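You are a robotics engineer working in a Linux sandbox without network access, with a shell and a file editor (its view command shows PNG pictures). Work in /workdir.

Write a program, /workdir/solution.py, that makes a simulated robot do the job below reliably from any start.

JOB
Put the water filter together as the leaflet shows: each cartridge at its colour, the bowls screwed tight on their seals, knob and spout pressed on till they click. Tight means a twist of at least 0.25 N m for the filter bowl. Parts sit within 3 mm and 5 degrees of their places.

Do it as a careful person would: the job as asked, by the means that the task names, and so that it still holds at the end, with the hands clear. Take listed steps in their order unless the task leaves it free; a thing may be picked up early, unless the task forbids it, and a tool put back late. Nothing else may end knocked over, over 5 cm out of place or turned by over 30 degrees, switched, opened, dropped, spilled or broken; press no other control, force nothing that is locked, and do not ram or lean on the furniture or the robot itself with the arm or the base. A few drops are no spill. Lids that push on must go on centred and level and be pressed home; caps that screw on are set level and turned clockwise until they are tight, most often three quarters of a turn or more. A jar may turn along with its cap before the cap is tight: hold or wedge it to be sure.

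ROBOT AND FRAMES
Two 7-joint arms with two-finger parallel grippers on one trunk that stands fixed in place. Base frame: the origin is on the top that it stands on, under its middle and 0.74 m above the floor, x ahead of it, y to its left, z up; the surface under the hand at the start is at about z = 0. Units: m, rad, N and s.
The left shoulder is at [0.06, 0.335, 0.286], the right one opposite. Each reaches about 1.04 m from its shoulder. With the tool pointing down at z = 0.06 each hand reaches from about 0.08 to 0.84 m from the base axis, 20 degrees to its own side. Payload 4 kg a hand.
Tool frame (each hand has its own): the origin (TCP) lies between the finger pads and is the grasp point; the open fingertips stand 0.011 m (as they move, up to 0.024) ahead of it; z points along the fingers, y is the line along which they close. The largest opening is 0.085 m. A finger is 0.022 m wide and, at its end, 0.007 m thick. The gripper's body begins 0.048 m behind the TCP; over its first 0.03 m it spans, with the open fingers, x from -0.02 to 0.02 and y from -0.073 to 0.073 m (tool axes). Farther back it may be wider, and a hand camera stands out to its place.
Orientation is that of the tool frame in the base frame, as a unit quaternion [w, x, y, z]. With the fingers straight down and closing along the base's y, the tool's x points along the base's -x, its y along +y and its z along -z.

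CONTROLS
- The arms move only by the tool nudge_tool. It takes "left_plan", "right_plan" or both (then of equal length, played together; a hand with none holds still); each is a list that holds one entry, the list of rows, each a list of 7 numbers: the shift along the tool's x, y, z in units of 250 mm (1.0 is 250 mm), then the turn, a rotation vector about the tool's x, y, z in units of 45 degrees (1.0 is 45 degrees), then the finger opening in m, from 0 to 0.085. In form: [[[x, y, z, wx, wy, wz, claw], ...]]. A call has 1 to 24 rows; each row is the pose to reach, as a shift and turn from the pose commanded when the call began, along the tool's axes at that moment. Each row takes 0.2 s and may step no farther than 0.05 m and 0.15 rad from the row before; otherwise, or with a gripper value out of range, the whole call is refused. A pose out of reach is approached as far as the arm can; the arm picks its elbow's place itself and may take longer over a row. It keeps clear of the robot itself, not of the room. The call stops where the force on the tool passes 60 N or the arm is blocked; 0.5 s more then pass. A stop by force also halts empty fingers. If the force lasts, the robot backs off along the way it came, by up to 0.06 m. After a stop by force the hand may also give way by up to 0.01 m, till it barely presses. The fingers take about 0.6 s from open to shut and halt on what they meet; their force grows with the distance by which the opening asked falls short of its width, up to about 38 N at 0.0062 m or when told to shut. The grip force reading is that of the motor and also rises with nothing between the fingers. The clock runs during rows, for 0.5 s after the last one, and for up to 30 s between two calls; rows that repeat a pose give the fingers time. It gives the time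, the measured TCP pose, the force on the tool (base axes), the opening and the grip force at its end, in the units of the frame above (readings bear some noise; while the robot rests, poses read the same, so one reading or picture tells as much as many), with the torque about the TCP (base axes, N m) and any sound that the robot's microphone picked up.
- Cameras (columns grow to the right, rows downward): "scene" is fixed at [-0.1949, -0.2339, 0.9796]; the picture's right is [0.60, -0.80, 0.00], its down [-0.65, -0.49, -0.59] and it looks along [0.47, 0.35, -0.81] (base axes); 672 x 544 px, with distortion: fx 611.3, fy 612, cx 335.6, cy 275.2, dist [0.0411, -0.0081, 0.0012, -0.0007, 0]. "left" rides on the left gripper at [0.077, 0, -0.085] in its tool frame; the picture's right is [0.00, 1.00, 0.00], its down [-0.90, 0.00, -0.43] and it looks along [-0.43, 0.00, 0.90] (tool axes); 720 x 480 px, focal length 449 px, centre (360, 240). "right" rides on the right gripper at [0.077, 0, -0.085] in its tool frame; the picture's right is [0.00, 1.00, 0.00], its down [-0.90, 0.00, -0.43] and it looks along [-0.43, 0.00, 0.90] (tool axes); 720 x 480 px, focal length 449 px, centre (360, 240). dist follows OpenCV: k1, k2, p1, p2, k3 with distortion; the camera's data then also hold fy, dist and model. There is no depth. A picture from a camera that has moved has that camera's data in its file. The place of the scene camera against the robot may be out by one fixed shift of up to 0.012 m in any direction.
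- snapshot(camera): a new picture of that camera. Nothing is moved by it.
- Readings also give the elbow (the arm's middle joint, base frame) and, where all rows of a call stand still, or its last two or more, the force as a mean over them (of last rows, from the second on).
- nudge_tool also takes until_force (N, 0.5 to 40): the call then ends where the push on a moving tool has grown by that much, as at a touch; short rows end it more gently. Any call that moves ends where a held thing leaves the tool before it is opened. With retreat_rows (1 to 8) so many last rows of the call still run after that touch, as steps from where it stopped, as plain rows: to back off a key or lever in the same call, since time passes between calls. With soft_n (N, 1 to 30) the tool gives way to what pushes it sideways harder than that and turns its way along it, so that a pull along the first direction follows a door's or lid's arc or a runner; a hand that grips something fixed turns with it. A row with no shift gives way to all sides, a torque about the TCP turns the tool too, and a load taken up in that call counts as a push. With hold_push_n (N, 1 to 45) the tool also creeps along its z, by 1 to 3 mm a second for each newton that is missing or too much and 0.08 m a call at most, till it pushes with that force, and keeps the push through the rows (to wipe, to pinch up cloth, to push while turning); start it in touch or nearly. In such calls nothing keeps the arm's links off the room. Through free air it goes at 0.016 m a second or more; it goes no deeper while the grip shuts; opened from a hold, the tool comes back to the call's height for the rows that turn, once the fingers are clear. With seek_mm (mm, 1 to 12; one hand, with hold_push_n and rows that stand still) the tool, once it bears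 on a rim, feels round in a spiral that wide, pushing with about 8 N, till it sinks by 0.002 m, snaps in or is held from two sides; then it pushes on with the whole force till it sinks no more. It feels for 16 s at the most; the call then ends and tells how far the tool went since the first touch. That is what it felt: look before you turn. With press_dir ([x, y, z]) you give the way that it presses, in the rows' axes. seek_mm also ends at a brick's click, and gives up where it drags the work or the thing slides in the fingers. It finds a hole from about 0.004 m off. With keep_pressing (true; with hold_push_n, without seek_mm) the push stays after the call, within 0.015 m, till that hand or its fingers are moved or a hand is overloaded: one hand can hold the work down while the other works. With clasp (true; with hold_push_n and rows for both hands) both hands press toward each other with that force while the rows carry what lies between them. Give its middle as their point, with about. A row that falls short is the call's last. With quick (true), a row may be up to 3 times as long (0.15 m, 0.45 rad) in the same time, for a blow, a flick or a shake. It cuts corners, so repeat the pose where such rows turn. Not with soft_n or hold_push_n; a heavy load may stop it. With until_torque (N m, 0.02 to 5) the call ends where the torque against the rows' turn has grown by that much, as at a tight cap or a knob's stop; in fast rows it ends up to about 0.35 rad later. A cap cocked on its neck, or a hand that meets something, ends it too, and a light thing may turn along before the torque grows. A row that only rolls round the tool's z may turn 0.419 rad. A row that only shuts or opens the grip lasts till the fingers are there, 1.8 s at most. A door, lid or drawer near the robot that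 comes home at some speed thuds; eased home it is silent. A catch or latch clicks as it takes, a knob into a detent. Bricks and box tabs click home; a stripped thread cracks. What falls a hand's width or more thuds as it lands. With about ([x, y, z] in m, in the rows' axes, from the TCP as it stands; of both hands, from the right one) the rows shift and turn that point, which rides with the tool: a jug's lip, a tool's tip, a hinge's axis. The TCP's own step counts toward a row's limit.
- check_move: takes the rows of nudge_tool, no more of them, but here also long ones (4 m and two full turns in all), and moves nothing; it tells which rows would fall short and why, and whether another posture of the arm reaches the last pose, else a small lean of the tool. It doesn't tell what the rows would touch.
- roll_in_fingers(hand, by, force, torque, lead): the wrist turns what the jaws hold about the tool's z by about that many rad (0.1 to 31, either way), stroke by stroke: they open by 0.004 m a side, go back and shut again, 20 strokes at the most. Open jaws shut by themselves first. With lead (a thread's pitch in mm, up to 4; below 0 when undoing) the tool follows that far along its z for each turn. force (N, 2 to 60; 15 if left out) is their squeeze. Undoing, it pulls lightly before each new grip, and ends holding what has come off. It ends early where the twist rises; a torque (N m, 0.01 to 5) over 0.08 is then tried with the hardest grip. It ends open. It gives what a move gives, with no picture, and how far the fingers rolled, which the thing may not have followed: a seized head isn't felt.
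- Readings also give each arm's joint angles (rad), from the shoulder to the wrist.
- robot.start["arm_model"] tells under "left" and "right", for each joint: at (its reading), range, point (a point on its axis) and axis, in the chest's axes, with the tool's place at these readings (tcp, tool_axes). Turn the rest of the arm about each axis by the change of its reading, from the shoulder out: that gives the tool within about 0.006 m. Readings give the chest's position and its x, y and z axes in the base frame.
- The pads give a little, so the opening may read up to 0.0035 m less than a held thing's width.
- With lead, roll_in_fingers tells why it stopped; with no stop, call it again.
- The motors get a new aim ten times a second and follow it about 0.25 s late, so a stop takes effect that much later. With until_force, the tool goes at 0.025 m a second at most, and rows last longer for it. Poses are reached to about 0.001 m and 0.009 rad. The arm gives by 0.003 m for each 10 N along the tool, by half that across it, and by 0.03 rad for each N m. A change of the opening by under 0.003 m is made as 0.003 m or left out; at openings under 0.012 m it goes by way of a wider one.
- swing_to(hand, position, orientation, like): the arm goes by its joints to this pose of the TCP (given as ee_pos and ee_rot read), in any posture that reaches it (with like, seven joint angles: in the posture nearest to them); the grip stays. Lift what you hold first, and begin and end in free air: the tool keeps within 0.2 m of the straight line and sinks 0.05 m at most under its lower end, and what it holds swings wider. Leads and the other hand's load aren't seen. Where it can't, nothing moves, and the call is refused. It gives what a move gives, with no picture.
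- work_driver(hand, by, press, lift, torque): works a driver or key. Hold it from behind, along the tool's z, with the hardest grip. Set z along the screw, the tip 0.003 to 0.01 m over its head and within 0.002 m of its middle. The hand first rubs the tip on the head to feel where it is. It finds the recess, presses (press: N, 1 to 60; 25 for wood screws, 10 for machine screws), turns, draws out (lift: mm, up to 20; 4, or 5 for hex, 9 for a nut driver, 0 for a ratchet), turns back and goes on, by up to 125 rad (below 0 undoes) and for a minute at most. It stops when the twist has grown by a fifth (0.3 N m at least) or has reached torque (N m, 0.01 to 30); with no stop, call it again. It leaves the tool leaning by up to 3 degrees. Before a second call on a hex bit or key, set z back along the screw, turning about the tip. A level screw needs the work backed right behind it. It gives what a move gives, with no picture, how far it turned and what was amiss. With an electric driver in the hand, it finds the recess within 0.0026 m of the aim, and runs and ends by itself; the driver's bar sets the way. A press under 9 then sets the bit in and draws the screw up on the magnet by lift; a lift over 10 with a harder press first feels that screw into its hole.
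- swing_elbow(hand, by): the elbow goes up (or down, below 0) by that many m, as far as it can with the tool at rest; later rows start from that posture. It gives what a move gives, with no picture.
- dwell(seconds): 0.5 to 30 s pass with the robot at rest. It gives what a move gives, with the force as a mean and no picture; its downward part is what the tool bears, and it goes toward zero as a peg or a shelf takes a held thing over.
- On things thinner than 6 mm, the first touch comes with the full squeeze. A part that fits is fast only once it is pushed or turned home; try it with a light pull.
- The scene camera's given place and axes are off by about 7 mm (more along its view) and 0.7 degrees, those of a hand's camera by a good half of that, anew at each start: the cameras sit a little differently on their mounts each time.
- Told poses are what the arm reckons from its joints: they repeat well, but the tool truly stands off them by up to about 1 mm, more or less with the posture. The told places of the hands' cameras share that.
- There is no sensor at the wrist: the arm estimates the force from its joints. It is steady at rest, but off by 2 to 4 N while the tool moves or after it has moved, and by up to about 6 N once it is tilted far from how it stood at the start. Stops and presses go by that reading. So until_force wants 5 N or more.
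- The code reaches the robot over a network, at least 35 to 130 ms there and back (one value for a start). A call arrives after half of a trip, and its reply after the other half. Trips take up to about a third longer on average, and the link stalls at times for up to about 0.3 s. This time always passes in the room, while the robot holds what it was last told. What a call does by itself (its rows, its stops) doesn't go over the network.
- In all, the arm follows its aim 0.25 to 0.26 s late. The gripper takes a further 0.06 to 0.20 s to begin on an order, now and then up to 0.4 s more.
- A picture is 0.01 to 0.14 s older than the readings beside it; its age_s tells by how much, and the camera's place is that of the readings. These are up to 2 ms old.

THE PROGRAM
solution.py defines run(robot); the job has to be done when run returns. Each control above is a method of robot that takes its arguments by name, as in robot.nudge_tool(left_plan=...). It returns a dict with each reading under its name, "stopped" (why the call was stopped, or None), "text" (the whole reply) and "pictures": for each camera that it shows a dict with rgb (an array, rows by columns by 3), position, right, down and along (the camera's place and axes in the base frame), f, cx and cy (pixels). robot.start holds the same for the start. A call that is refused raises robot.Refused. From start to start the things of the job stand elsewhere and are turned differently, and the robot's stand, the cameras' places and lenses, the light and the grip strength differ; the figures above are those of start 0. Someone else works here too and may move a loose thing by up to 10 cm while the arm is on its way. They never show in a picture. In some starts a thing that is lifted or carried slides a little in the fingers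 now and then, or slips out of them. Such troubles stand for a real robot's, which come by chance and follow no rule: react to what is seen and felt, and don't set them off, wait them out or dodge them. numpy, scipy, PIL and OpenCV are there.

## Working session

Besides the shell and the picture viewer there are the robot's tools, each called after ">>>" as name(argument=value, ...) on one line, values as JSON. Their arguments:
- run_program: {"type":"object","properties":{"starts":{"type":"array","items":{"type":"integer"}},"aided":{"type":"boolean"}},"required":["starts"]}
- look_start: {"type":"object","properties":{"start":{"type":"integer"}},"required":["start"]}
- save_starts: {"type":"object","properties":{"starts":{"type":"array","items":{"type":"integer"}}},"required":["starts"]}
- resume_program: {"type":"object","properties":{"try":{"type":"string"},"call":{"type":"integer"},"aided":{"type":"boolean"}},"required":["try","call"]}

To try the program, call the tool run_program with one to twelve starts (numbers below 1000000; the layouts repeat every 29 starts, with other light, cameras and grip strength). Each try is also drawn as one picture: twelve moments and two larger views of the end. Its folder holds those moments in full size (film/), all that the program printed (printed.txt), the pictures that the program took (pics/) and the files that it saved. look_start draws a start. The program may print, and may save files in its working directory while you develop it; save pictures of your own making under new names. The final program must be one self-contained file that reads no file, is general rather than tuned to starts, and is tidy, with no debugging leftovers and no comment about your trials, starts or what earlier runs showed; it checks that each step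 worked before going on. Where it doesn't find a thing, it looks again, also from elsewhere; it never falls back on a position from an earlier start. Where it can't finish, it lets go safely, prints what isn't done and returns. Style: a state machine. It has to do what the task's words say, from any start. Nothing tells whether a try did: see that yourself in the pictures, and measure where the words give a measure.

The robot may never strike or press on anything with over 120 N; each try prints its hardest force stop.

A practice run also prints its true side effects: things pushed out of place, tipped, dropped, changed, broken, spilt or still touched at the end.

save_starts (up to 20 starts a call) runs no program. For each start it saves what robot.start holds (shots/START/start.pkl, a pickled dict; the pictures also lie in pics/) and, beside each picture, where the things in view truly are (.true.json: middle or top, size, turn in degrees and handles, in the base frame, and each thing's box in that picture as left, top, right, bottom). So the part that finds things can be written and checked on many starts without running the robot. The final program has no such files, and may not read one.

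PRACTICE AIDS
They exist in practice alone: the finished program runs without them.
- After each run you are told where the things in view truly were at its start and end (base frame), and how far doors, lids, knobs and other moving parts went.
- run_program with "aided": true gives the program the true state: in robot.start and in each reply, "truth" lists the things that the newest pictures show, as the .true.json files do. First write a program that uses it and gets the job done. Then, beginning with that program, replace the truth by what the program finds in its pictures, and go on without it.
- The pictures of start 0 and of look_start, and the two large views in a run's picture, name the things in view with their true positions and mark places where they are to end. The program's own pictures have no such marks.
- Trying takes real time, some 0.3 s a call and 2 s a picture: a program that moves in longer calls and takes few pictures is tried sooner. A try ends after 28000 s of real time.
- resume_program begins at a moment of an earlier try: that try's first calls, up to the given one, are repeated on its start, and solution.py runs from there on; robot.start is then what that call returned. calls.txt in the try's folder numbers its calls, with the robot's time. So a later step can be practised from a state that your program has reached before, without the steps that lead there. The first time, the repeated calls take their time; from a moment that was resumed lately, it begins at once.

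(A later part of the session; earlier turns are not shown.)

```bash
cd /workdir && cat src/20_arm.py
```

```text
# ---------------------------------------------------------------- the arms

FULL_OPENING = 0.085
NO_LOAD = np.zeros((0, 4))
LINK_RADII = np.array([0.055] * 4 + [0.064] + [0.055] * 5)
WRIST_BACK = 0.3095
DETOURS = (0.0, 0.0, 0.15, 0.3, 0.3, 0.5, 0.5)
CAMERA_MOUNT = pose([0.0768, 0.0, -0.0845], lean(-math.asin(0.43)) @ spin(np.pi / 2))
MAST = [Rod([0, 0, 0], [0, 0, 0.05], 0.052), Block(pose(), [-0.12, -0.03, 0.0], [0.06, 0.03, 0.125]),
        Rod([0.0, 0, 0.11], [-0.15, 0, 0.7], 0.024), Block(pose(), [-0.19, -0.08, 0.68], [-0.03, 0.08, 0.93])]


def fingertip(opening):
    """How far the fingertips stand ahead of the TCP."""
    side = max(opening / 2 - 0.0049, 0.0)
    return min(math.sqrt(0.0571 ** 2 - side ** 2) - 0.032, 0.024)


def hand_balls(opening):
    """Balls (x, y, z, radius) that fill the hand and the wrist; those of the fingertips come first."""
    tip, half = fingertip(opening), opening / 2
    pairs = [(x, half + 0.0035, tip - back, 0.0037) for x in (-0.008, 0.008) for back in (0.0037, 0.014)]
    pairs += [(x, half + 0.007, tip - 0.027, 0.007) for x in (-0.005, 0.005)]
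    pairs += [(0.0, half + 0.013, tip - 0.045, 0.016), (0.0, 0.033 + opening / 4, -0.062, 0.021),
              (0.0, 0.018, -0.069, 0.021), (0.0, 0.04, -0.095, 0.024), (0.052, 0.022, -0.17, 0.03)]
    balls = [(x, sign * y, z, r) for x, y, z, r in pairs for sign in (-1, 1)]
    balls += [(0.085, 0.0, -0.1, 0.028), (0.0, 0.0, -0.115, 0.042)]
    balls += [(0.0, 0.0, -back, 0.048) for back in (0.155, 0.205, 0.255, WRIST_BACK)]
    return np.array(balls)


class Chain:
    """The kinematics of one arm, for many postures at once."""

    def __init__(self, model, chest):
        self.rest = np.array(model["at"])
        self.low, self.high = np.array(model["range"]).T
        self.points = carry(chest, model["point"])
        self.axes = unit(np.array(model["axis"]) @ chest[:3, :3].T)
        self.tool = chest @ pose(model["tcp"], np.array(model["tool_axes"]).T)
        self.shoulder = np.append(self.points[0, :2], self.points[1, 2])
        self.cross = np.swapaxes(np.cross(self.axes[:, None], np.eye(3)), 1, 2)

    def forward(self, joints):
        """The tool's poses, and the joints' points and axes."""
        change = joints - self.rest
        sines, cosines = np.sin(change)[..., None, None], np.cos(change)[..., None, None]
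        turns = np.eye(3) + sines * self.cross + (1 - cosines) * (self.cross @ self.cross)
        points, axes = np.empty((2, len(joints), 7, 3))
        rotation, shift = np.eye(3), np.zeros(3)
        for j in range(7):
            points[:, j], axes[:, j] = rotation @ self.points[j] + shift, rotation @ self.axes[j]
            rotation = rotation @ turns[:, j]
            shift = points[:, j] - rotation @ self.points[j]
        return pose(shift, rotation) @ self.tool, points, axes

    def step(self, joints, goals, damping, pull=None):
        """One least-motion step toward the goals, and the error before it."""
        tool, points, axes = self.forward(joints)
        twist = turn_vector(goals[:, :3, :3] @ np.swapaxes(tool[:, :3, :3], 1, 2))
        error = np.concatenate([origin(goals) - origin(tool), 0.3 * twist], axis=1)
        moves = np.concatenate([np.cross(axes, origin(tool)[:, None] - points), 0.3 * axes], axis=2)
        free = np.zeros_like(joints) if pull is None else pull
        wanted = error - np.einsum("kj,kji->ki", free, moves)
        gram = np.swapaxes(moves, 1, 2) @ moves + damping ** 2 * np.eye(6)
        change = free + (moves @ np.linalg.solve(gram, wanted[..., None]))[..., 0]
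        return joints + change / np.maximum(np.abs(change).max(axis=1, keepdims=True) / 0.5, 1.0), norm(error)

    def solve(self, goals):
        """Elbow-up postures for tool poses, and the room left to their joints (negative out of reach)."""
        wrist = origin(goals) - WRIST_BACK * axis(goals)
        joints = np.tile([0.0, 0.4, 0.0, 1.7, 0.0, 1.0, 0.0], (len(goals), 1))
        joints[:, 0] = heading(wrist - self.shoulder) * np.sign(self.axes[0, 2])
        for count in range(26):
            tool, _, axes = self.forward(joints)
            upright = turn(least_turn(axis(tool), axis(goals)))
            roll = turn_vector(goals[:, :3, :3] @ np.swapaxes(upright @ tool[:, :3, :3], 1, 2))
            sense = np.sum(axes[:, 6] * axis(tool), axis=1)
            joints[:, 6] = wrap(joints[:, 6] + sense * np.sum(roll * axis(goals), axis=1))
            pull = -0.5 * joints * np.eye(7)[2] if count < 20 else None
            joints, error = self.step(joints, goals, 0.03 if count < 12 else 0.008, pull)
        return joints, np.where(error < 0.001, self.room(joints), -1.0)

    def follow(self, joints, paths):
        """The postures that the arm takes along paths (k, n, 4, 4), and how far it falls short."""
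        joints = np.broadcast_to(joints, (len(paths), 7))
        postures, short = np.empty(paths.shape[:2] + (7,)), np.empty(paths.shape[:2])
        for i in range(paths.shape[1]):
            for _ in range(3):
                joints, short[:, i] = self.step(joints, paths[:, i], 0.004)
                if short[:, i].max() < 0.0015:
                    break
            postures[:, i] = joints
        return postures, short

    def room(self, joints):
        """How far, in rad, postures are from the nearest end of a joint or from a stretched arm."""
        ends = np.minimum(joints - self.low, self.high - joints).min(axis=-1)
        return np.minimum(ends, (joints[..., 3] - 0.15) / 2)

    def link_balls(self, joints):
        """The centres of balls that fill the upper arm and the forearm."""
        points = self.forward(joints.reshape(-1, 7))[1]
        shares = np.linspace(0.25, 1.0, 5)[:, None]
        links = [points[:, a, None] + shares * (points[:, b, None] - points[:, a, None]) for a, b in ((1, 3), (3, 5))]
        return np.concatenate(links, axis=1).reshape(joints.shape[:-1] + (10, 3))

    def pedestal(self):
        return Rod(self.shoulder * [1, 1, 0], self.shoulder + 0.05 * UP, 0.052)

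    def column(self):
        """The pedestal with the upper arm standing on it."""
        return Rod(self.shoulder * [1, 1, 0], self.shoulder + 0.48 * UP, 0.062)

    def solids(self, joints):
        tool, points, _ = (part[0] for part in self.forward(joints[None]))
        return [self.pedestal(), Rod(points[1], points[3] + 0.05 * unit(points[3] - points[1]), 0.058),
                Rod(points[3], points[5] + 0.04 * unit(points[5] - points[3]), 0.055),
                Rod(points[5], carry(tool, [0, 0, -0.15]), 0.05),
                Block(tool, [-0.04, -0.075, -0.2], [0.11, 0.075, 0.02])]

    def arcs(self, start, goal, long_roll, progress):
        """Poses from start to goal whose wrist circles the shoulder, rolling the short or the long way."""
        wrists = [origin(end) - WRIST_BACK * axis(end) - self.shoulder for end in (start, goal)]
        bearings, radii = [heading(w) for w in wrists], [norm(w[:2]) for w in wrists]
        first, last = (spin(-bearing) @ end[:3, :3] for bearing, end in zip(bearings, (start, goal)))
        swing = least_turn(first[:, 2], last[:, 2])
        roll = turn_vector((turn(swing) @ first).T @ last)[2]
        roll -= long_roll * math.copysign(2 * np.pi, roll)
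        bearing = bearings[0] + progress * wrap(bearings[1] - bearings[0])
        axes = spin(bearing) @ turn(np.multiply.outer(progress, swing)) @ first @ spin(progress * roll)
        radius = radii[0] + progress * (radii[1] - radii[0])
        places = self.shoulder + radius[..., None] * axis(spin(bearing), 0) + WRIST_BACK * axis(axes)
        places[..., 2] = start[2, 3] + progress * (goal[2, 3] - start[2, 3])
        return pose(places, axes)


class Arm:
    """One arm of the robot: its readings and its moves."""

    def __init__(self, rig, name):
        start = rig.reading
        self.rig, self.name = rig, name
        self.chain = Chain(start["arm_model"][name], pose(start["chest position"], np.array(start["chest axes"]).T))
        self.opening = FULL_OPENING
        self.load = NO_LOAD
        self.lens = pose()
        self.parked = False

    def read(self, quantity):
        return np.array(self.rig.reading[f"{self.name}_{quantity}"], float)

    @property
    def tool(self):
        return pose(self.read("ee_pos"), Rotation.from_quat(np.roll(self.read("ee_rot"), -1)).as_matrix())

    @property
    def joints(self):
        return self.read("joint angles")

    @property
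    def width(self):
        return float(self.read("grip_width"))

    @property
    def squeeze(self):
        return float(self.read("finger_force"))

    @property
    def other(self):
        return self.rig.arms[HANDS[1 - HANDS.index(self.name)]]

    def rows(self, poses):
        relative = inverse(self.tool) @ poses
        twists = turn_vector(relative[:, :3, :3])
        for i in range(1, len(twists)):
            around = twists[i] - 2 * np.pi * unit(twists[i])
            if norm(around - twists[i - 1]) < norm(twists[i] - twists[i - 1]):
                twists[i] = around
        table = np.column_stack([origin(relative) / 0.25, twists / (np.pi / 4), np.full(len(poses), self.opening)])
        return {f"{self.name}_plan": [table.tolist()]}

    def command(self, control, **arguments):
        try:
            reply = getattr(self.rig.robot, control)(**arguments)
        except self.rig.robot.Refused as refusal:
            raise Refusal(f"{control} was refused: {refusal}") from None
        if "left_ee_pos" in reply:
            self.rig.reading = reply
        self.rig.clicks += any(sound in str(reply.get("heard")) for sound in ("snap", "click"))
        if len(self.load) and "left the tool" in str(reply.get("stopped")):
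            self.load = NO_LOAD
            raise Slip(f"the part slipped out of the {self.name} hand")
        return reply

    def snapshot(self):
        return View(self.command("snapshot", camera=self.name)["pictures"][self.name], self)

    def nudge(self, poses, **options):
        return self.command("nudge_tool", **self.rows(poses), **options)

    def grip(self, opening, rows=1):
        self.opening = float(np.clip(opening, 0.0, FULL_OPENING))
        return self.nudge(np.tile(self.tool, (rows, 1, 1)))

    def push(self, force, **options):
        """Creeps straight down until it pushes with that force."""
        self.nudge(np.tile(self.tool, (5, 1, 1)), hold_push_n=force, press_dir=(-self.tool[2, :3]).tolist(), **options)

    def play(self, path, step=0.045, twist=0.135, **options):
        """Goes along a path in even rows; returns the reply of the last call."""
        path = np.concatenate([self.tool[None], path])
        lengths, angles = apart(path[:-1], path[1:])
        clock = np.append(0.0, np.cumsum(np.maximum(np.maximum(lengths / step, angles / twist), 1e-6)))
        count = math.ceil(clock[-1])
        where = np.interp(np.arange(1, count + 1) * clock[-1] / count, clock, np.arange(len(path)))
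        index = np.minimum(where.astype(int), len(path) - 2)
        poses = between(path[index], path[index + 1], where - index)
        for chunk in np.array_split(poses, math.ceil(count / 22)):
            reply = self.nudge(chunk, **options)
            if reply["stopped"] or "out of reach" in reply["text"]:
                break
        return reply

    def slide(self, goal, step=0.03, **options):
        return self.play(goal[None], step, 0.1, **options)

    def glide(self, goal):
        """Goes straight to a pose in free air, unless it is there."""
        distance, angle = apart(self.tool, goal)
        if distance > 0.003 or angle > 0.015:
            self.arrive(self.slide(goal, 0.04), goal, 0.012)

    def settle(self, goal):
        """Goes straight to a pose and takes up what is left over."""
        for _ in range(3):
            self.arrive(self.slide(goal), goal, 0.012)
            distance, angle = apart(self.tool, goal)
            if distance < 0.0006 and angle < 0.006:
                break

    def feel(self, goal, force=6):
        """Goes slowly toward a pose until it touches something; returns how far short of the pose it ends."""
        reply = self.slide(goal, 0.004, until_force=force)
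        if not reply["stopped"]:
            self.arrive(reply, goal)
        return float(apart(self.tool, goal)[0])

    def arrive(self, reply, goal, slack=0.006):
        if reply["stopped"]:
            raise Setback(f"the {self.name} hand was stopped: {reply['stopped']}")
        distance, angle = apart(self.tool, goal)
        if distance > slack or angle > 0.03 + 3 * slack:
            raise Setback(f"the {self.name} hand fell short by {distance:.3f} m and {angle:.2f} rad")

    def neighbours(self):
        """The mast, and the room that the other arm takes when it is parked."""
        other = self.other
        return MAST + (other.chain.solids(other.joints) if other.parked else [other.chain.column()])

    def hand_gap(self, tools, solids, opening=None, load=None):
        """The gap that the hand and its load keep to the solids and to the rest of the robot."""
        balls = np.vstack([hand_balls(self.opening if opening is None else opening),
                           self.load if load is None else load])
        return clearance(carry(tools, balls[:, :3]), balls[:, 3], solids + self.neighbours() + [self.chain.pedestal()])

    def link_gap(self, postures, solids):
        return clearance(self.chain.link_balls(postures), LINK_RADII, solids + self.neighbours())

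    def passable(self, path):
        """Whether the robot itself expects to get along the path."""
        picks = np.unique(np.linspace(0, len(path) - 1, 22).round().astype(int))
        return "fall short" not in self.command("check_move", **self.rows(path[picks]))["text"]

    def feasible(self, joints, paths, solids):
        """The postures along paths (k, n, 4, 4) from a posture, and which of them the arm can take."""
        postures, short = self.chain.follow(joints, paths)
        good = (short < 0.002) & (self.chain.room(postures) > min(0.04, np.min(self.chain.room(joints)) - 0.02))
        good &= self.link_gap(postures, solids) > min(0.005, np.min(self.link_gap(joints, solids)) - 0.002)
        good[:, 1:] &= np.abs(np.diff(postures, axis=1)).max(axis=2) < 0.6
        return postures, good

    def routes(self, start, joints, goal, solids):
        """Yields clear paths of the tool from start to goal with their last postures, the lowest first."""
        clock = np.linspace(0.0, 1.0, 36)
        hump = np.clip(np.minimum(clock, 1 - clock) / 0.2, 0.0, 1.0)
        progress = np.array([np.clip((clock - a) / (1 - a - b), 0.0, 1.0)
                             for a, b in ((0, 0), (0.2, 0), (0, 0.2), (0.2, 0.2))])
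        flat = np.concatenate([self.chain.arcs(start, goal, long_roll, progress) for long_roll in (0, 1)])
        ends = self.hand_gap(np.stack([start, goal]), solids) - 0.002
        away = [norm(origin(flat) - origin(end)) for end in (start, goal)]
        for climb in (0.0, 0.03, 0.06, 0.1, 0.15, 0.21, 0.28, 0.36):
            rise = hump * np.maximum(min(start[2, 3], goal[2, 3]) + climb - flat[..., 2, 3], 0.0)
            if climb and not rise.any():
                continue
            paths = raised(flat, rise)
            needed = np.minimum(0.022, np.minimum(*(end + 0.15 * np.maximum(far, rise - 0.08)
                                                    for end, far in zip(ends, away))))
            paths = paths[(self.hand_gap(paths, solids) >= needed).all(axis=1)]
            if len(paths):
                postures, good = self.feasible(joints, paths, solids)
                effort = np.abs(np.diff(postures, axis=1)).sum(axis=(1, 2))
                for k in sorted(np.flatnonzero(good.all(axis=1)), key=lambda k: effort[k])[:2]:
                    yield paths[k], postures[k, -1]

    def exits(self, tool, joints, solids):
        """Straight ways from a pose out into free air: the poses and postures at their ends, and their costs."""
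        inward = unit((self.chain.shoulder - origin(tool)) * [1, 1, 0])
        ways = unit([UP, -axis(tool), UP - 0.9 * axis(tool), UP + inward, UP - inward])
        lengths = np.array([0.0, 0.02, 0.04, 0.07, 0.1, 0.14, 0.18, 0.23, 0.28])
        tools = shifted(tool, ways[:, None] * lengths[:, None])
        postures, good = self.feasible(joints, tools, solids)
        gaps = self.hand_gap(tools, solids)
        good = np.logical_and.accumulate(good & (gaps > min(gaps[0, 0], 0.01) - 0.002), axis=1) & (gaps > 0.03)
        good[1:, 0] = False
        return tools[good], postures[good], (lengths + 0.05 * np.arange(len(ways))[:, None])[good]

    def swing_way(self, start, joints, goal, solids, detours=DETOURS):
        """A clear swing of the joints: the pose at which it begins, its postures and the pose at its end; or None."""
        upright, room = self.chain.solve(goal[None])
        outs, firsts, out_costs = self.exits(start, joints, solids)
        ins, lasts, in_costs = self.exits(goal, upright[0], solids)
        pairs, chance = np.argsort(out_costs[:, None] + in_costs, axis=None), np.random.default_rng(0)
        for number, detour in enumerate(detours if room[0] > 0 and len(pairs) else ()):
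            i, j = divmod(pairs[np.sort(chance.integers(len(pairs), size=30))] if number else pairs[:20], len(ins))
            vias = (firsts[i] + lasts[j]) / 2 + detour * chance.normal(size=(len(i), 7))
            postures = np.hstack([np.linspace(a, b, 16, axis=1) for a, b in ((firsts[i], vias), (vias, lasts[j]))])
            tools = self.chain.forward(postures.reshape(-1, 7))[0].reshape(len(i), -1, 4, 4)
            clear = (self.hand_gap(tools, solids) > 0.028) & (self.link_gap(postures, solids) > 0.012)
            for k in np.flatnonzero(clear.all(axis=1) & (self.chain.room(vias) > 0.05)):
                return outs[i[k]], [vias[k], lasts[j[k]]][not detour:], ins[j[k]]
        return None

    def has_way(self, start, goal, solids):
        """Whether the arm, standing upright at start, would get to the goal."""
        joints = self.chain.solve(start[None])[0][0]
        return bool(self.swing_way(start, joints, goal, solids) or next(self.routes(start, joints, goal, solids), None))

    def swing(self, posture):
        """Goes by the joints, in legs short enough to keep to the even way between the two postures."""
        legs = np.linspace(self.joints, posture, math.ceil(np.abs(posture - self.joints)[:6].max()) + 1)[1:]
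        for joints, tool in zip(legs, self.chain.forward(legs)[0]):
            turning = np.roll(Rotation.from_matrix(tool[:3, :3]).as_quat(), 1)
            self.arrive(self.command("swing_to", hand=self.name, position=origin(tool).tolist(),
                                     orientation=turning.tolist(), like=joints.tolist()), tool, 0.02)

    def travel(self, goal, solids, detours=DETOURS):
        """Takes the hand to a pose through free air; False if there is no way.

        Along a path of the tool the arm drifts from its upright posture; where it would go too far, it swings instead.
        If the robot refuses a swing, one with a wider detour is tried.
        """
        things, solids = solids, solids + self.other.chain.solids(self.other.joints)
        routes = list(itertools.islice(self.routes(self.tool, self.joints, goal, solids), 2))
        upright, room = (item[0] for item in self.chain.solve(goal[None]))
        for strict in (True, False):
            for path, posture in routes:
                drifted = abs(posture[2]) > 0.7 or abs(posture[4] - upright[4]) > 1.3
                cramped = self.chain.room(posture) < min(room, 0.3) - 0.08
                if not (strict and (drifted or cramped)) and self.passable(path):
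                    self.parked = False
                    self.arrive(self.play(path), goal, 0.04)
                    self.glide(goal)
                    return True
            if strict and (way := self.swing_way(self.tool, self.joints, goal, solids, detours)):
                self.parked = False
                self.glide(way[0])
                try:
                    for posture in way[1]:
                        self.swing(posture)
                except Refusal:
                    return self.travel(goal, things, detours[3:])
                self.glide(way[2])
                self.glide(goal)
                return True
        return False

    def strain(self, tools, solids, opening, load=NO_LOAD, margin=0.002):
        """The cost of holding each row of poses (k, n, 4, 4), endless where it can't be done, and the first postures."""
        cost, postures = np.full(len(tools), np.inf), np.zeros((len(tools), 7))
        wrists = norm(origin(tools) - WRIST_BACK * axis(tools) - self.chain.shoulder)
        able = np.flatnonzero(((wrists > 0.24) & (wrists < 0.74)).all(axis=1))
        gap = self.hand_gap(tools[able], solids, opening, load).min(axis=1)
        able, gap = able[gap > margin], gap[gap > margin]
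        if len(able):
            joints, room = self.chain.solve(tools[able, 0])
            rest, short = self.chain.follow(joints, tools[able])
            room = np.minimum(room, np.where(short.max(axis=1) < 0.002, self.chain.room(rest).min(axis=1), -1.0))
            links = self.link_gap(rest, solids).min(axis=1)
            price = 3 * ramp(gap, 0.016, 0.0) + 2 * ramp(room, 0.35, 0.0) + ramp(links, 0.04, 0.0)
            price += self.rig.whim * self.rig.chance.random(len(able))
            cost[able], postures[able] = np.where((room > 0.045) & (links > 0.008), price, np.inf), joints
        return cost, postures


class Rig:
    """The robot with its latest reading. Whim blurs the costs of poses, so that a second try goes another way."""

    def __init__(self, robot):
        self.robot, self.reading, self.clicks = robot, robot.start, 0
        self.whim, self.chance = 0.0, np.random.default_rng(0)
        self.arms = {name: Arm(self, name) for name in HANDS}
```

```bash
cd /workdir && cat src/40_things.py src/55_plans.py
```

```text
# ---------------------------------------------------------------- the things
# The head's frame stands under its middle neck, x toward the tap end, y toward its back. The board's stands under
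# its middle boss, x toward the spout's holder. A part's stands at the end that goes onto the head, z upward.

NECKS = [np.array([x, 0.0, 0.0]) for x in (-0.088, 0.0, 0.088)]
STEM, SOCKET = np.array([0.175, -0.027, 0.0]), np.array([0.1751, 0.018, 0.0])
BOSSES, HOLDER = [np.array([x, 0.0, 0.0]) for x in (-0.08, 0.0, 0.08)], np.array([0.154, 0.0, 0.0])
DECK, BOARD_TOP, SHOULDER = 0.034, 0.008, 0.02
BOARD_END = np.array([-0.118, 0.0, 0.0])
IN_HOLDER = pose(HOLDER + 0.0215 * UP, lean(0.033)) @ pose(-0.01 * UP)
TABLE = Block(pose(), [-2.0, -2.0, -0.5], [2.0, 2.0, 0.0])


def disc(place, radius, height, count=32):
    return Turned([(radius, 0.0), (radius, height), (0.0, height)], count, creases=(1,), only=(1,), place=place)


def neck_rims(creases):
    return [Turned([(0.0222, 0.05), (0.0203, 0.05), (0.0203, DECK)], 48, creases, (1,), neck) for neck in NECKS]


HEAD_BODY = [rectangle((-0.134, -0.0475), (0.214, 0.0475), 0.025, spacing=0.025)]
HEAD_CIRCLES = neck_rims((1,)) + [disc(STEM, 0.012, 0.042), disc(SOCKET, 0.0106, 0.056)]
HEAD_STAGES = [(neck_rims(()), "bright", 0.012), (neck_rims(()), "bright", 0.006), (neck_rims((1,)), "bright", 0.003),
               (HEAD_CIRCLES, None, 0.0012), (HEAD_CIRCLES, None, 0.001)]
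BOARD_EDGES = [rectangle((-0.118, -0.036), (0.182, 0.036), BOARD_TOP)]
LEAFLET_EDGES = [Border([(-0.21, 0, 0.265), (-0.21, -0.0965, 0), (0.21, -0.0965, 0), (0.21, 0, 0.265)], 0.03, (0, 1, 2))]


def post(frame, place, radius, height, foot=0.0):
    return Rod(carry(frame, place + foot * UP), carry(frame, place + height * UP), radius)


def head_solids(head):
    return [Block(head, [-0.134, -0.0475, 0.0], [0.214, 0.0475, DECK]),
            Block(head, [-0.156, -0.012, 0.0], [0.236, 0.012, 0.007]),
            Rod(carry(head, [-0.104, 0.04, 0.017]), carry(head, [-0.104, 0.066, 0.017]), 0.007),
            post(head, STEM, 0.012, 0.042), post(head, STEM, 0.0035, 0.053), post(head, SOCKET, 0.0106, 0.056)
            ] + [post(head, neck, radius, height) for neck in NECKS for radius, height in ((0.0225, 0.05), (0.005, 0.06))]


def board_solids(board):
    return [Block(board, [-0.118, -0.036, 0.0], [0.182, 0.036, BOARD_TOP]), post(board, HOLDER, 0.01, 0.032)
            ] + [post(board, boss, *size) for boss in BOSSES for size in ((0.0256, SHOULDER), (0.0212, 0.025))]


def leaflet_solids(leaflet):
    """The two leaves of the folded card."""
    return [Block(leaflet @ pose([0.0, side * 0.0965, 0.0], turn([side * 0.349, 0.0, 0.0])),
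                  [-0.215, -0.008, 0.0], [0.215, 0.008, 0.287]) for side in (-1, 1)]


class Kind:
    """A kind of part: its size, its looks and the ways it can rest on a flat top."""

    def __init__(self, name, layer, radius, length, outline, details=()):
        self.name, self.layer, self.radius, self.length = name, layer, radius, length
        self.outline, self.details = list(outline), list(details) or list(outline)
        self.rough = [cylinder(radius, length, 12)]
        self.middle, self.gap = length / 2 * UP, 0.004
        self.core = np.outer(np.linspace(0.15, 0.85, 5), length * UP)
        self.rods = [(np.zeros(3), length * UP, radius)]
        self.rests = np.concatenate([pose(self.middle)[None], self.lying(12, np.pi)]) @ pose(-self.middle)
        self.stagings = np.concatenate([self.rests[:1], self.lying(6) @ pose(-self.middle)])

    def lying(self, count, sweep=2 * np.pi):
        """Poses of the part's middle as it lies on its side, x upward."""
        return pose(self.radius * UP, spin(np.arange(count) * sweep / count) @ lean(-np.pi / 2))

    def stages(self, reach):
        """How to fit the part from that far off: by its colour where it has only one, else by all its edges at once."""
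        coarse = (self.outline, self.layer) if self.layer in ("red", "blue") else (self.details, None)
        return [(*coarse, reach), (*coarse, max(reach / 2.5, 0.002)), (self.details, None, 0.0015), (self.details, None, 0.001)]

    def solids(self, frame):
        return [Rod(carry(frame, a), carry(frame, b), radius) for a, b, radius in self.rods]

    def balls(self):
        """Balls that fill the part."""
        return np.array([[*point, radius] for a, b, radius in self.rods for point in
                         np.linspace(a + 0.7 * radius * unit(b - a), b - 0.7 * radius * unit(b - a), 4)])

    def lowest(self, frame):
        balls = self.balls()
        return np.min(carry(frame, balls[:, :3])[:, 2] - balls[:, 3])


class SealKind(Kind):
    WALL = 0.0268

    def __init__(self):
        section = [(0.0244, 0.005), (0.0244, 0.0), (0.0293, 0.0), (0.0293, 0.005), (0.0244, 0.005), (0.0244, 0.0)]
        super().__init__("seal", "red", 0.0293, 0.005, [Turned(section, 48, only=(1, 2, 3, 4))])
        self.rough, self.gap = [Turned(section, 12, only=(1, 2, 3, 4))], 0.002
        corners = self.WALL * axis(spin(np.arange(13) * np.pi / 6), 0) + self.middle
        self.core, self.rods = corners[1:], [(a, b, 0.0026) for a, b in zip(corners, corners[1:])]
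        tilts = np.concatenate([np.eye(3)[None], spin(np.arange(8) * np.pi / 4) @ lean(0.35)])
        self.rests = pose(self.middle, tilts) @ pose(-self.middle)
        self.stagings = self.rests[:1]

    def balls(self):
        return np.column_stack([self.core, np.full(len(self.core), 0.003)])


class SpoutKind(Kind):
    """The spout; its gooseneck reaches out along x. The tube mirrors the table but for a bright streak."""

    def __init__(self):
        bend = np.array([(0, 52), (0, 67), (0, 82), (0, 97), (0, 112), (0.4, 121), (4, 132), (11.2, 140), (20.6, 145),
                         (31, 146.6), (42, 146.3), (52.9, 142), (59.6, 132), (60.5, 121), (60.5, 105)]) / 1000
        line = np.insert(CubicSpline(np.arange(len(bend)), bend)(np.linspace(0, len(bend) - 1, 43)), 1, 0.0, axis=1)
        boss = Turned([(0.0, 0.0205), (0.0087, 0.0205), (0.0087, 0.045), (0.0037, 0.0505)], 24)
        streak = Tube(np.vstack([0.003 * UP, 0.027 * UP, line[::3]]), 0.002)
        super().__init__("spout", "streak", 0.0085, 0.151, [streak], [Tube(line, 0.0037), boss])
        self.rough, self.core, self.middle, self.gap = [streak], line[::6], line[8], 0.002
        self.rods = [(np.zeros(3), 0.0205 * UP, 0.004), (0.0205 * UP, 0.05 * UP, 0.0085)]
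        self.rods += [(line[a], line[b], 0.0045) for a, b in itertools.pairwise((0, 15, 21, 27, 33, 37, 42))]
        self.rests = np.concatenate([self.lying(48) @ pose([-0.0025, 0, 0], lean(-0.05) @ spin(side * np.pi / 2))
                                     for side in (-1, 1)]) @ pose(-self.middle)
        self.stagings = self.rests[::8]


def cartridge_kind(colour):
    """A cartridge is the same at both ends: a bore with a bevel, and a white collar."""
    end = np.array([(0.0, 3.0), (5.5, 3.0), (8.4, 0.0), (17.0, 0.0), (18.0, 1.6), (18.0, 8.6), (17.7, 20.0)]) / 1000
    creases = (1, 2, 3, 10, 11, 12) + (() if colour == "white" else (4, 5, 8, 9))
    body = Turned(np.vstack([end, end[::-1] * [1, -1] + [0.0, 0.104]]), 32, creases)
    return Kind(f"{colour} cartridge", "green" if colour == "green" else "grey", 0.018, 0.104, [cylinder(0.0177, 0.104)], [body])


SEAL, SPOUT = SealKind(), SpoutKind()
CARTRIDGES = {colour: cartridge_kind(colour) for colour in ("white", "green", "black")}
KNOB_PROFILE = [(0.0, 0.0), (0.0135, 0.0), (0.0135, 0.023), (0.012, 0.025), (0.0, 0.025)]
KNOB = Kind("knob", "blue", 0.0137, 0.025, [Turned(KNOB_PROFILE)], [Turned(KNOB_PROFILE, creases=(1, 3))])
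BOWL_OUTSIDE = Turned([(0.0, 0.0), (0.029, 0.0), (0.029, 0.012), (0.0275, 0.015), (0.0275, 0.072), (0.0281, 0.074),
                       (0.0281, 0.1025), (0.0225, 0.107), (0.0, 0.107)])
BOWL_INSIDE = Turned([(0.0, 0.0), (0.0244, 0.0), (0.0244, 0.099), (0.019, 0.104), (0.0, 0.104)], creases=(1,), clear=True)
BOWL = Kind("bowl", "grey", 0.0285, 0.107, [cylinder(0.026, 0.107)], [BOWL_OUTSIDE, BOWL_INSIDE])

# ---------------------------------------------------------------- how the parts are handled

def hold(point, tilt, back=0.0, yaw=0.0, cant=0.0):
    """A tool pose in a part's frame: it points at a point, tilted (degrees) about the line along which it closes."""
    axes = lean(math.radians(cant)) @ spin(math.radians(yaw)) @ lean(math.radians(tilt)) @ DOWNWARD
    return pose(point, axes) @ pose([0.0, 0.0, -back])


def axial_holds(*rows):
    """Holds on a part's axis, from rows of height, tilt, setback and cost; the camera goes to either side."""
    return [(hold(height * UP, sign * tilt, back), cost + 0.2 * (sign > 0 and tilt > 20))
            for height, tilt, back, cost in rows for sign in ((1, -1) if tilt % 180 else (1,))]


class Handling:
    """How a kind of part is held and set onto the head.

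    The fingers come in at opening and read one of the widths on the part. The part's end first meets the head at
    height entry and comes to rest in the pose seat, or at most slack higher; once it is fast, it stands at height home.
    """

    def __init__(self, holds, opening, widths, entry, seat, home, slack, margin=0.002):
        self.holds, self.costs = np.array([item[0] for item in holds]), np.array([item[1] for item in holds])
        self.opening, self.widths, self.entry, self.seat, self.home = opening, np.array(widths), entry, seat, home
        self.slack, self.margin = slack, margin


CARTRIDGE_HANDLING = Handling(
    axial_holds((0.09, 0, 0, 0), (0.088, 15, 0, 0.2), (0.085, 30, 0, 0.5), (0.082, 45, 0, 0.9), (0.074, 40, 0.009, 1.3),
                (0.074, 50, 0.009, 1.2), (0.086, 50, 0.009, 1.4), (0.08, 62, 0.009, 1.6), (0.07, 90, 0.008, 2.0)),
    0.05, [0.034], 0.06, pose(DECK * UP), DECK, 0.011)
HANDLING = {
    SEAL: Handling(
        [(hold([SEAL.WALL, 0.0, 0.0025], tilt, 0.022 + 0.0002 * abs(tilt), yaw, cant), abs(tilt) / 8 + abs(cant) / 30)
         for tilt in (0, -12, 12, -24, 24) for yaw in (-90, 90) for cant in (0, -7, 7)],
        0.017, [0.006], 0.06, pose(0.0477 * UP, lean(-0.1)), DECK + 0.0005, 0.005, margin=-0.0005),
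    **{kind: CARTRIDGE_HANDLING for kind in CARTRIDGES.values()},
    BOWL: Handling(
        axial_holds((0.089, 0, 0, 0), (0.089, 15, 0, 0.2), (0.087, 30, 0, 0.4), (0.083, 40, 0, 0.7), (0.072, 50, 0, 0.6),
                    (0.085, 50, 0, 0.7), (0.085, 62, 0, 1.1), (0.085, 75, 0, 1.6), (0.06, 90, 0, 2.0),
                    (0.03, 130, 0, 2.0), (0.018, 180, 0, 2.0), (0.092, 22, 0.006, 2.2), (0.09, 35, 0.012, 2.2),
                    (0.085, 60, 0.012, 2.2), (0.07, 85, 0.012, 2.6)),
        0.072, [0.055], DECK + 0.104, pose(0.0485 * UP), 0.0395, 0.012),
    KNOB: Handling(
        axial_holds((0.0125, 0, 0.0145, 0), (0.0145, 15, 0.0145, 0.4), (0.016, 30, 0.016, 0.8), (0.014, 50, 0.018, 1.5),
                    (0.0125, 90, 0.014, 2.0), (0.011, 130, 0.018, 2.0), (0.0125, 180, 0.0145, 2.0))
        + [(hold([aside, 0.0, 0.0125], 0, 0.0145), 1.5) for aside in (-0.005, 0.005)],
        0.042, [0.027], 0.053, pose(0.043 * UP), 0.042, 0.005, margin=0.0015),
    SPOUT: Handling(
        [(hold([0.008, 0.0, 0.128], tilt, 0.0, yaw), abs(tilt) / 25 + yaw / 120) for tilt in (0, -15, 15, -30, 30)
         for yaw in (0, 180)]
        + [(hold(height * UP, sign * tilt, back, yaw), cost) for sign in (-1, 1) for yaw in (-90, 90)
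           for height, tilt, back, cost in ((0.036, 50, 0.0235, 3.0), (0.036, 65, 0.021, 3.3), (0.085, 90, 0.02, 3.5))],
        0.028, [0.008, 0.017], 0.056, pose(0.0368 * UP), 0.0355, 0.009, margin=0.0005),
}
SPINS = pose(axes=spin(np.arange(24) * np.pi / 12))
APPROACH = np.array([0.0, 0.02, 0.04, 0.06])
HOVER = 0.025
GOOSENECK = pose(axes=spin(-np.pi / 2))


def alike(kind, frame):
    """All the frames that describe a part at this pose equally well."""
    if kind is SPOUT:
        return frame[None]
    if kind is SEAL and slant(frame) > 0.14:
        return frame @ pose(axes=spin(heading(frame[2, :2]) + np.array([-0.2, 0.0, 0.2])))
    frames = [frame, turned_over(kind, frame)] if kind in CARTRIDGES.values() else [frame]
    return np.concatenate([item @ pose(axes=spin(heading(item[2, :2]))) @ SPINS for item in frames])


def backed(tools, distances):
    """Tool poses drawn back along their own z; a list of distances adds an axis."""
    steps = pose(np.multiply.outer(-np.asarray(distances), UP))
    return (tools[..., None, :, :] if np.ndim(distances) else tools) @ steps


class Move:
    """A way to bring a part from one frame to another: the arm, its hold, and how high the part goes over each."""

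    def __init__(self, arm, grasp, source, lift, target, drop):
        self.arm, self.grasp, self.source, self.lift, self.target, self.drop = arm, grasp, source, lift, target, drop


def centred(grasp, planned):
    """A measured hold, less what the closing fingers take out: they bring the part midway and square between them."""
    off = inverse(planned) @ grasp
    return planned @ pose(origin(off) * [1, 0, 1], lean(turn_vector(off[:3, :3])[1]))


def held_balls(kind, grasp):
    balls = kind.balls()
    return np.column_stack([carry(inverse(grasp), balls[:, :3]), balls[:, 3]])


def stations(arm, kind, frames, height, solids, holds=None):
    """The cost and the posture of each hold (rows) on a part at each frame (columns), with room to come and go."""
    handling = HANDLING[kind]
    tools = frames @ (handling.holds if holds is None else holds)[:, None]
    poses = np.concatenate([backed(tools, APPROACH), raised(tools[:, :, None], np.array([0.5, 1.0]) * height)], axis=2)
    shut = arm.hand_gap(tools, [TABLE], handling.widths[0], NO_LOAD) > handling.margin
    cost, postures = np.full(shut.shape, np.inf), np.zeros(shut.shape + (7,))
    cost[shut], postures[shut] = arm.strain(poses[shut], solids, handling.opening, margin=handling.margin)
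    return cost, postures


def moves(arms, kind, frame, targets, drop, solids, dearest=np.inf):
    """Yields the moves that bring a part from its frame to one of the targets, the easiest first."""
    handling, sources, lift, options = HANDLING[kind], alike(kind, frame), 0.05, []
    for arm in arms:
        picks, pick_postures = stations(arm, kind, sources, lift, solids)
        usable = np.flatnonzero(np.isfinite(picks).any(axis=1) & (handling.costs < dearest))
        if not len(usable):
            continue
        sets, set_postures = stations(arm, kind, targets, drop, solids, handling.holds[usable])
        for row, h in enumerate(usable):
            way = np.abs(pick_postures[h][:, None] - set_postures[row]) @ [2, 1, 1, 1, 1, 1, 0.7]
            cost = handling.costs[h] + picks[h][:, None] + sets[row] + 0.12 * way + 0.4 * arm.parked
            for i, j in zip(*np.unravel_index(np.argsort(cost, axis=None)[:2], cost.shape)):
                if np.isfinite(cost[i, j]):
                    options.append((cost[i, j], Move(arm, handling.holds[h], sources[i], lift, targets[j], drop)))
    for _, move in sorted(options, key=lambda option: option[0]):
        yield move


def prying(seal, board):
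    """Tool paths that grip a seal across its boss and rock it up and sideways until one side stands free."""
    stages = [(0.0, 0, 0.0), (0.001, 6, 0.0013), (0.002, 12, 0.0022), (0.005, 15, 0.0022), (0.008, 18, 0.0022),
              (0.011, 20, 0.0015)]
    rocking = np.array([pose([shift, 0.0, rise], lean(math.radians(angle))) for shift, angle, rise in stages])
    choices = list(itertools.product((-1, 1), np.arange(-6, 6) * np.pi / 12, (-90, 90), (0, -12, 12, -24, 24)))
    paths = [pose(carry(seal, SEAL.middle), board[:3, :3] @ spin(side * np.pi / 2 + skew))
             @ rocking @ hold(np.zeros(3), tilt, 0.0155, yaw) for side, skew, yaw, tilt in choices]
    return np.array(paths), np.array([1.5 * abs(skew) + abs(tilt) / 10 for _, skew, _, tilt in choices])


def drawing(spout, height):
    """Frames through which the spout leaves its holder.

    It is set upright and then leans as the light board would if it came along, so that the stem can't wedge.
    """
    upright = pose(carry(spout, 0.01 * UP) - 0.01 * UP, spin(heading(axis(spout, 0))))
    rises = np.linspace(0.0, height, 7)
    return upright @ pose(np.outer(rises, UP), lean(-rises / norm(HOLDER - BOARD_END)))


def camera_over(eye, target):
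    """The tool's pose for a picture from eye toward target, with the robot's forward direction up in it."""
    sight = unit(np.subtract(target, eye))
    right = unit(np.cross(sight, [1.0, 0.0, 0.0]))
    return pose(eye, np.column_stack([right, np.cross(sight, right), sight])) @ inverse(CAMERA_MOUNT)


def viewpoints(target, distance):
    """Camera poses that show a point a little above the picture's middle, with their slants and distances."""
    slants, bearings, rolls, spans = (grid.ravel() for grid in np.meshgrid(
        [0.1, 0.35, 0.6, 0.85], np.arange(10) * np.pi / 5, np.arange(8) * np.pi / 4, [distance, 1.35 * distance]))
    sights = spin(bearings) @ lean(slants) @ DOWNWARD @ spin(rolls)
    return pose(target - spans[:, None] * sights[..., 2], sights @ turn([-0.15, 0.0, 0.0])), slants, spans
```

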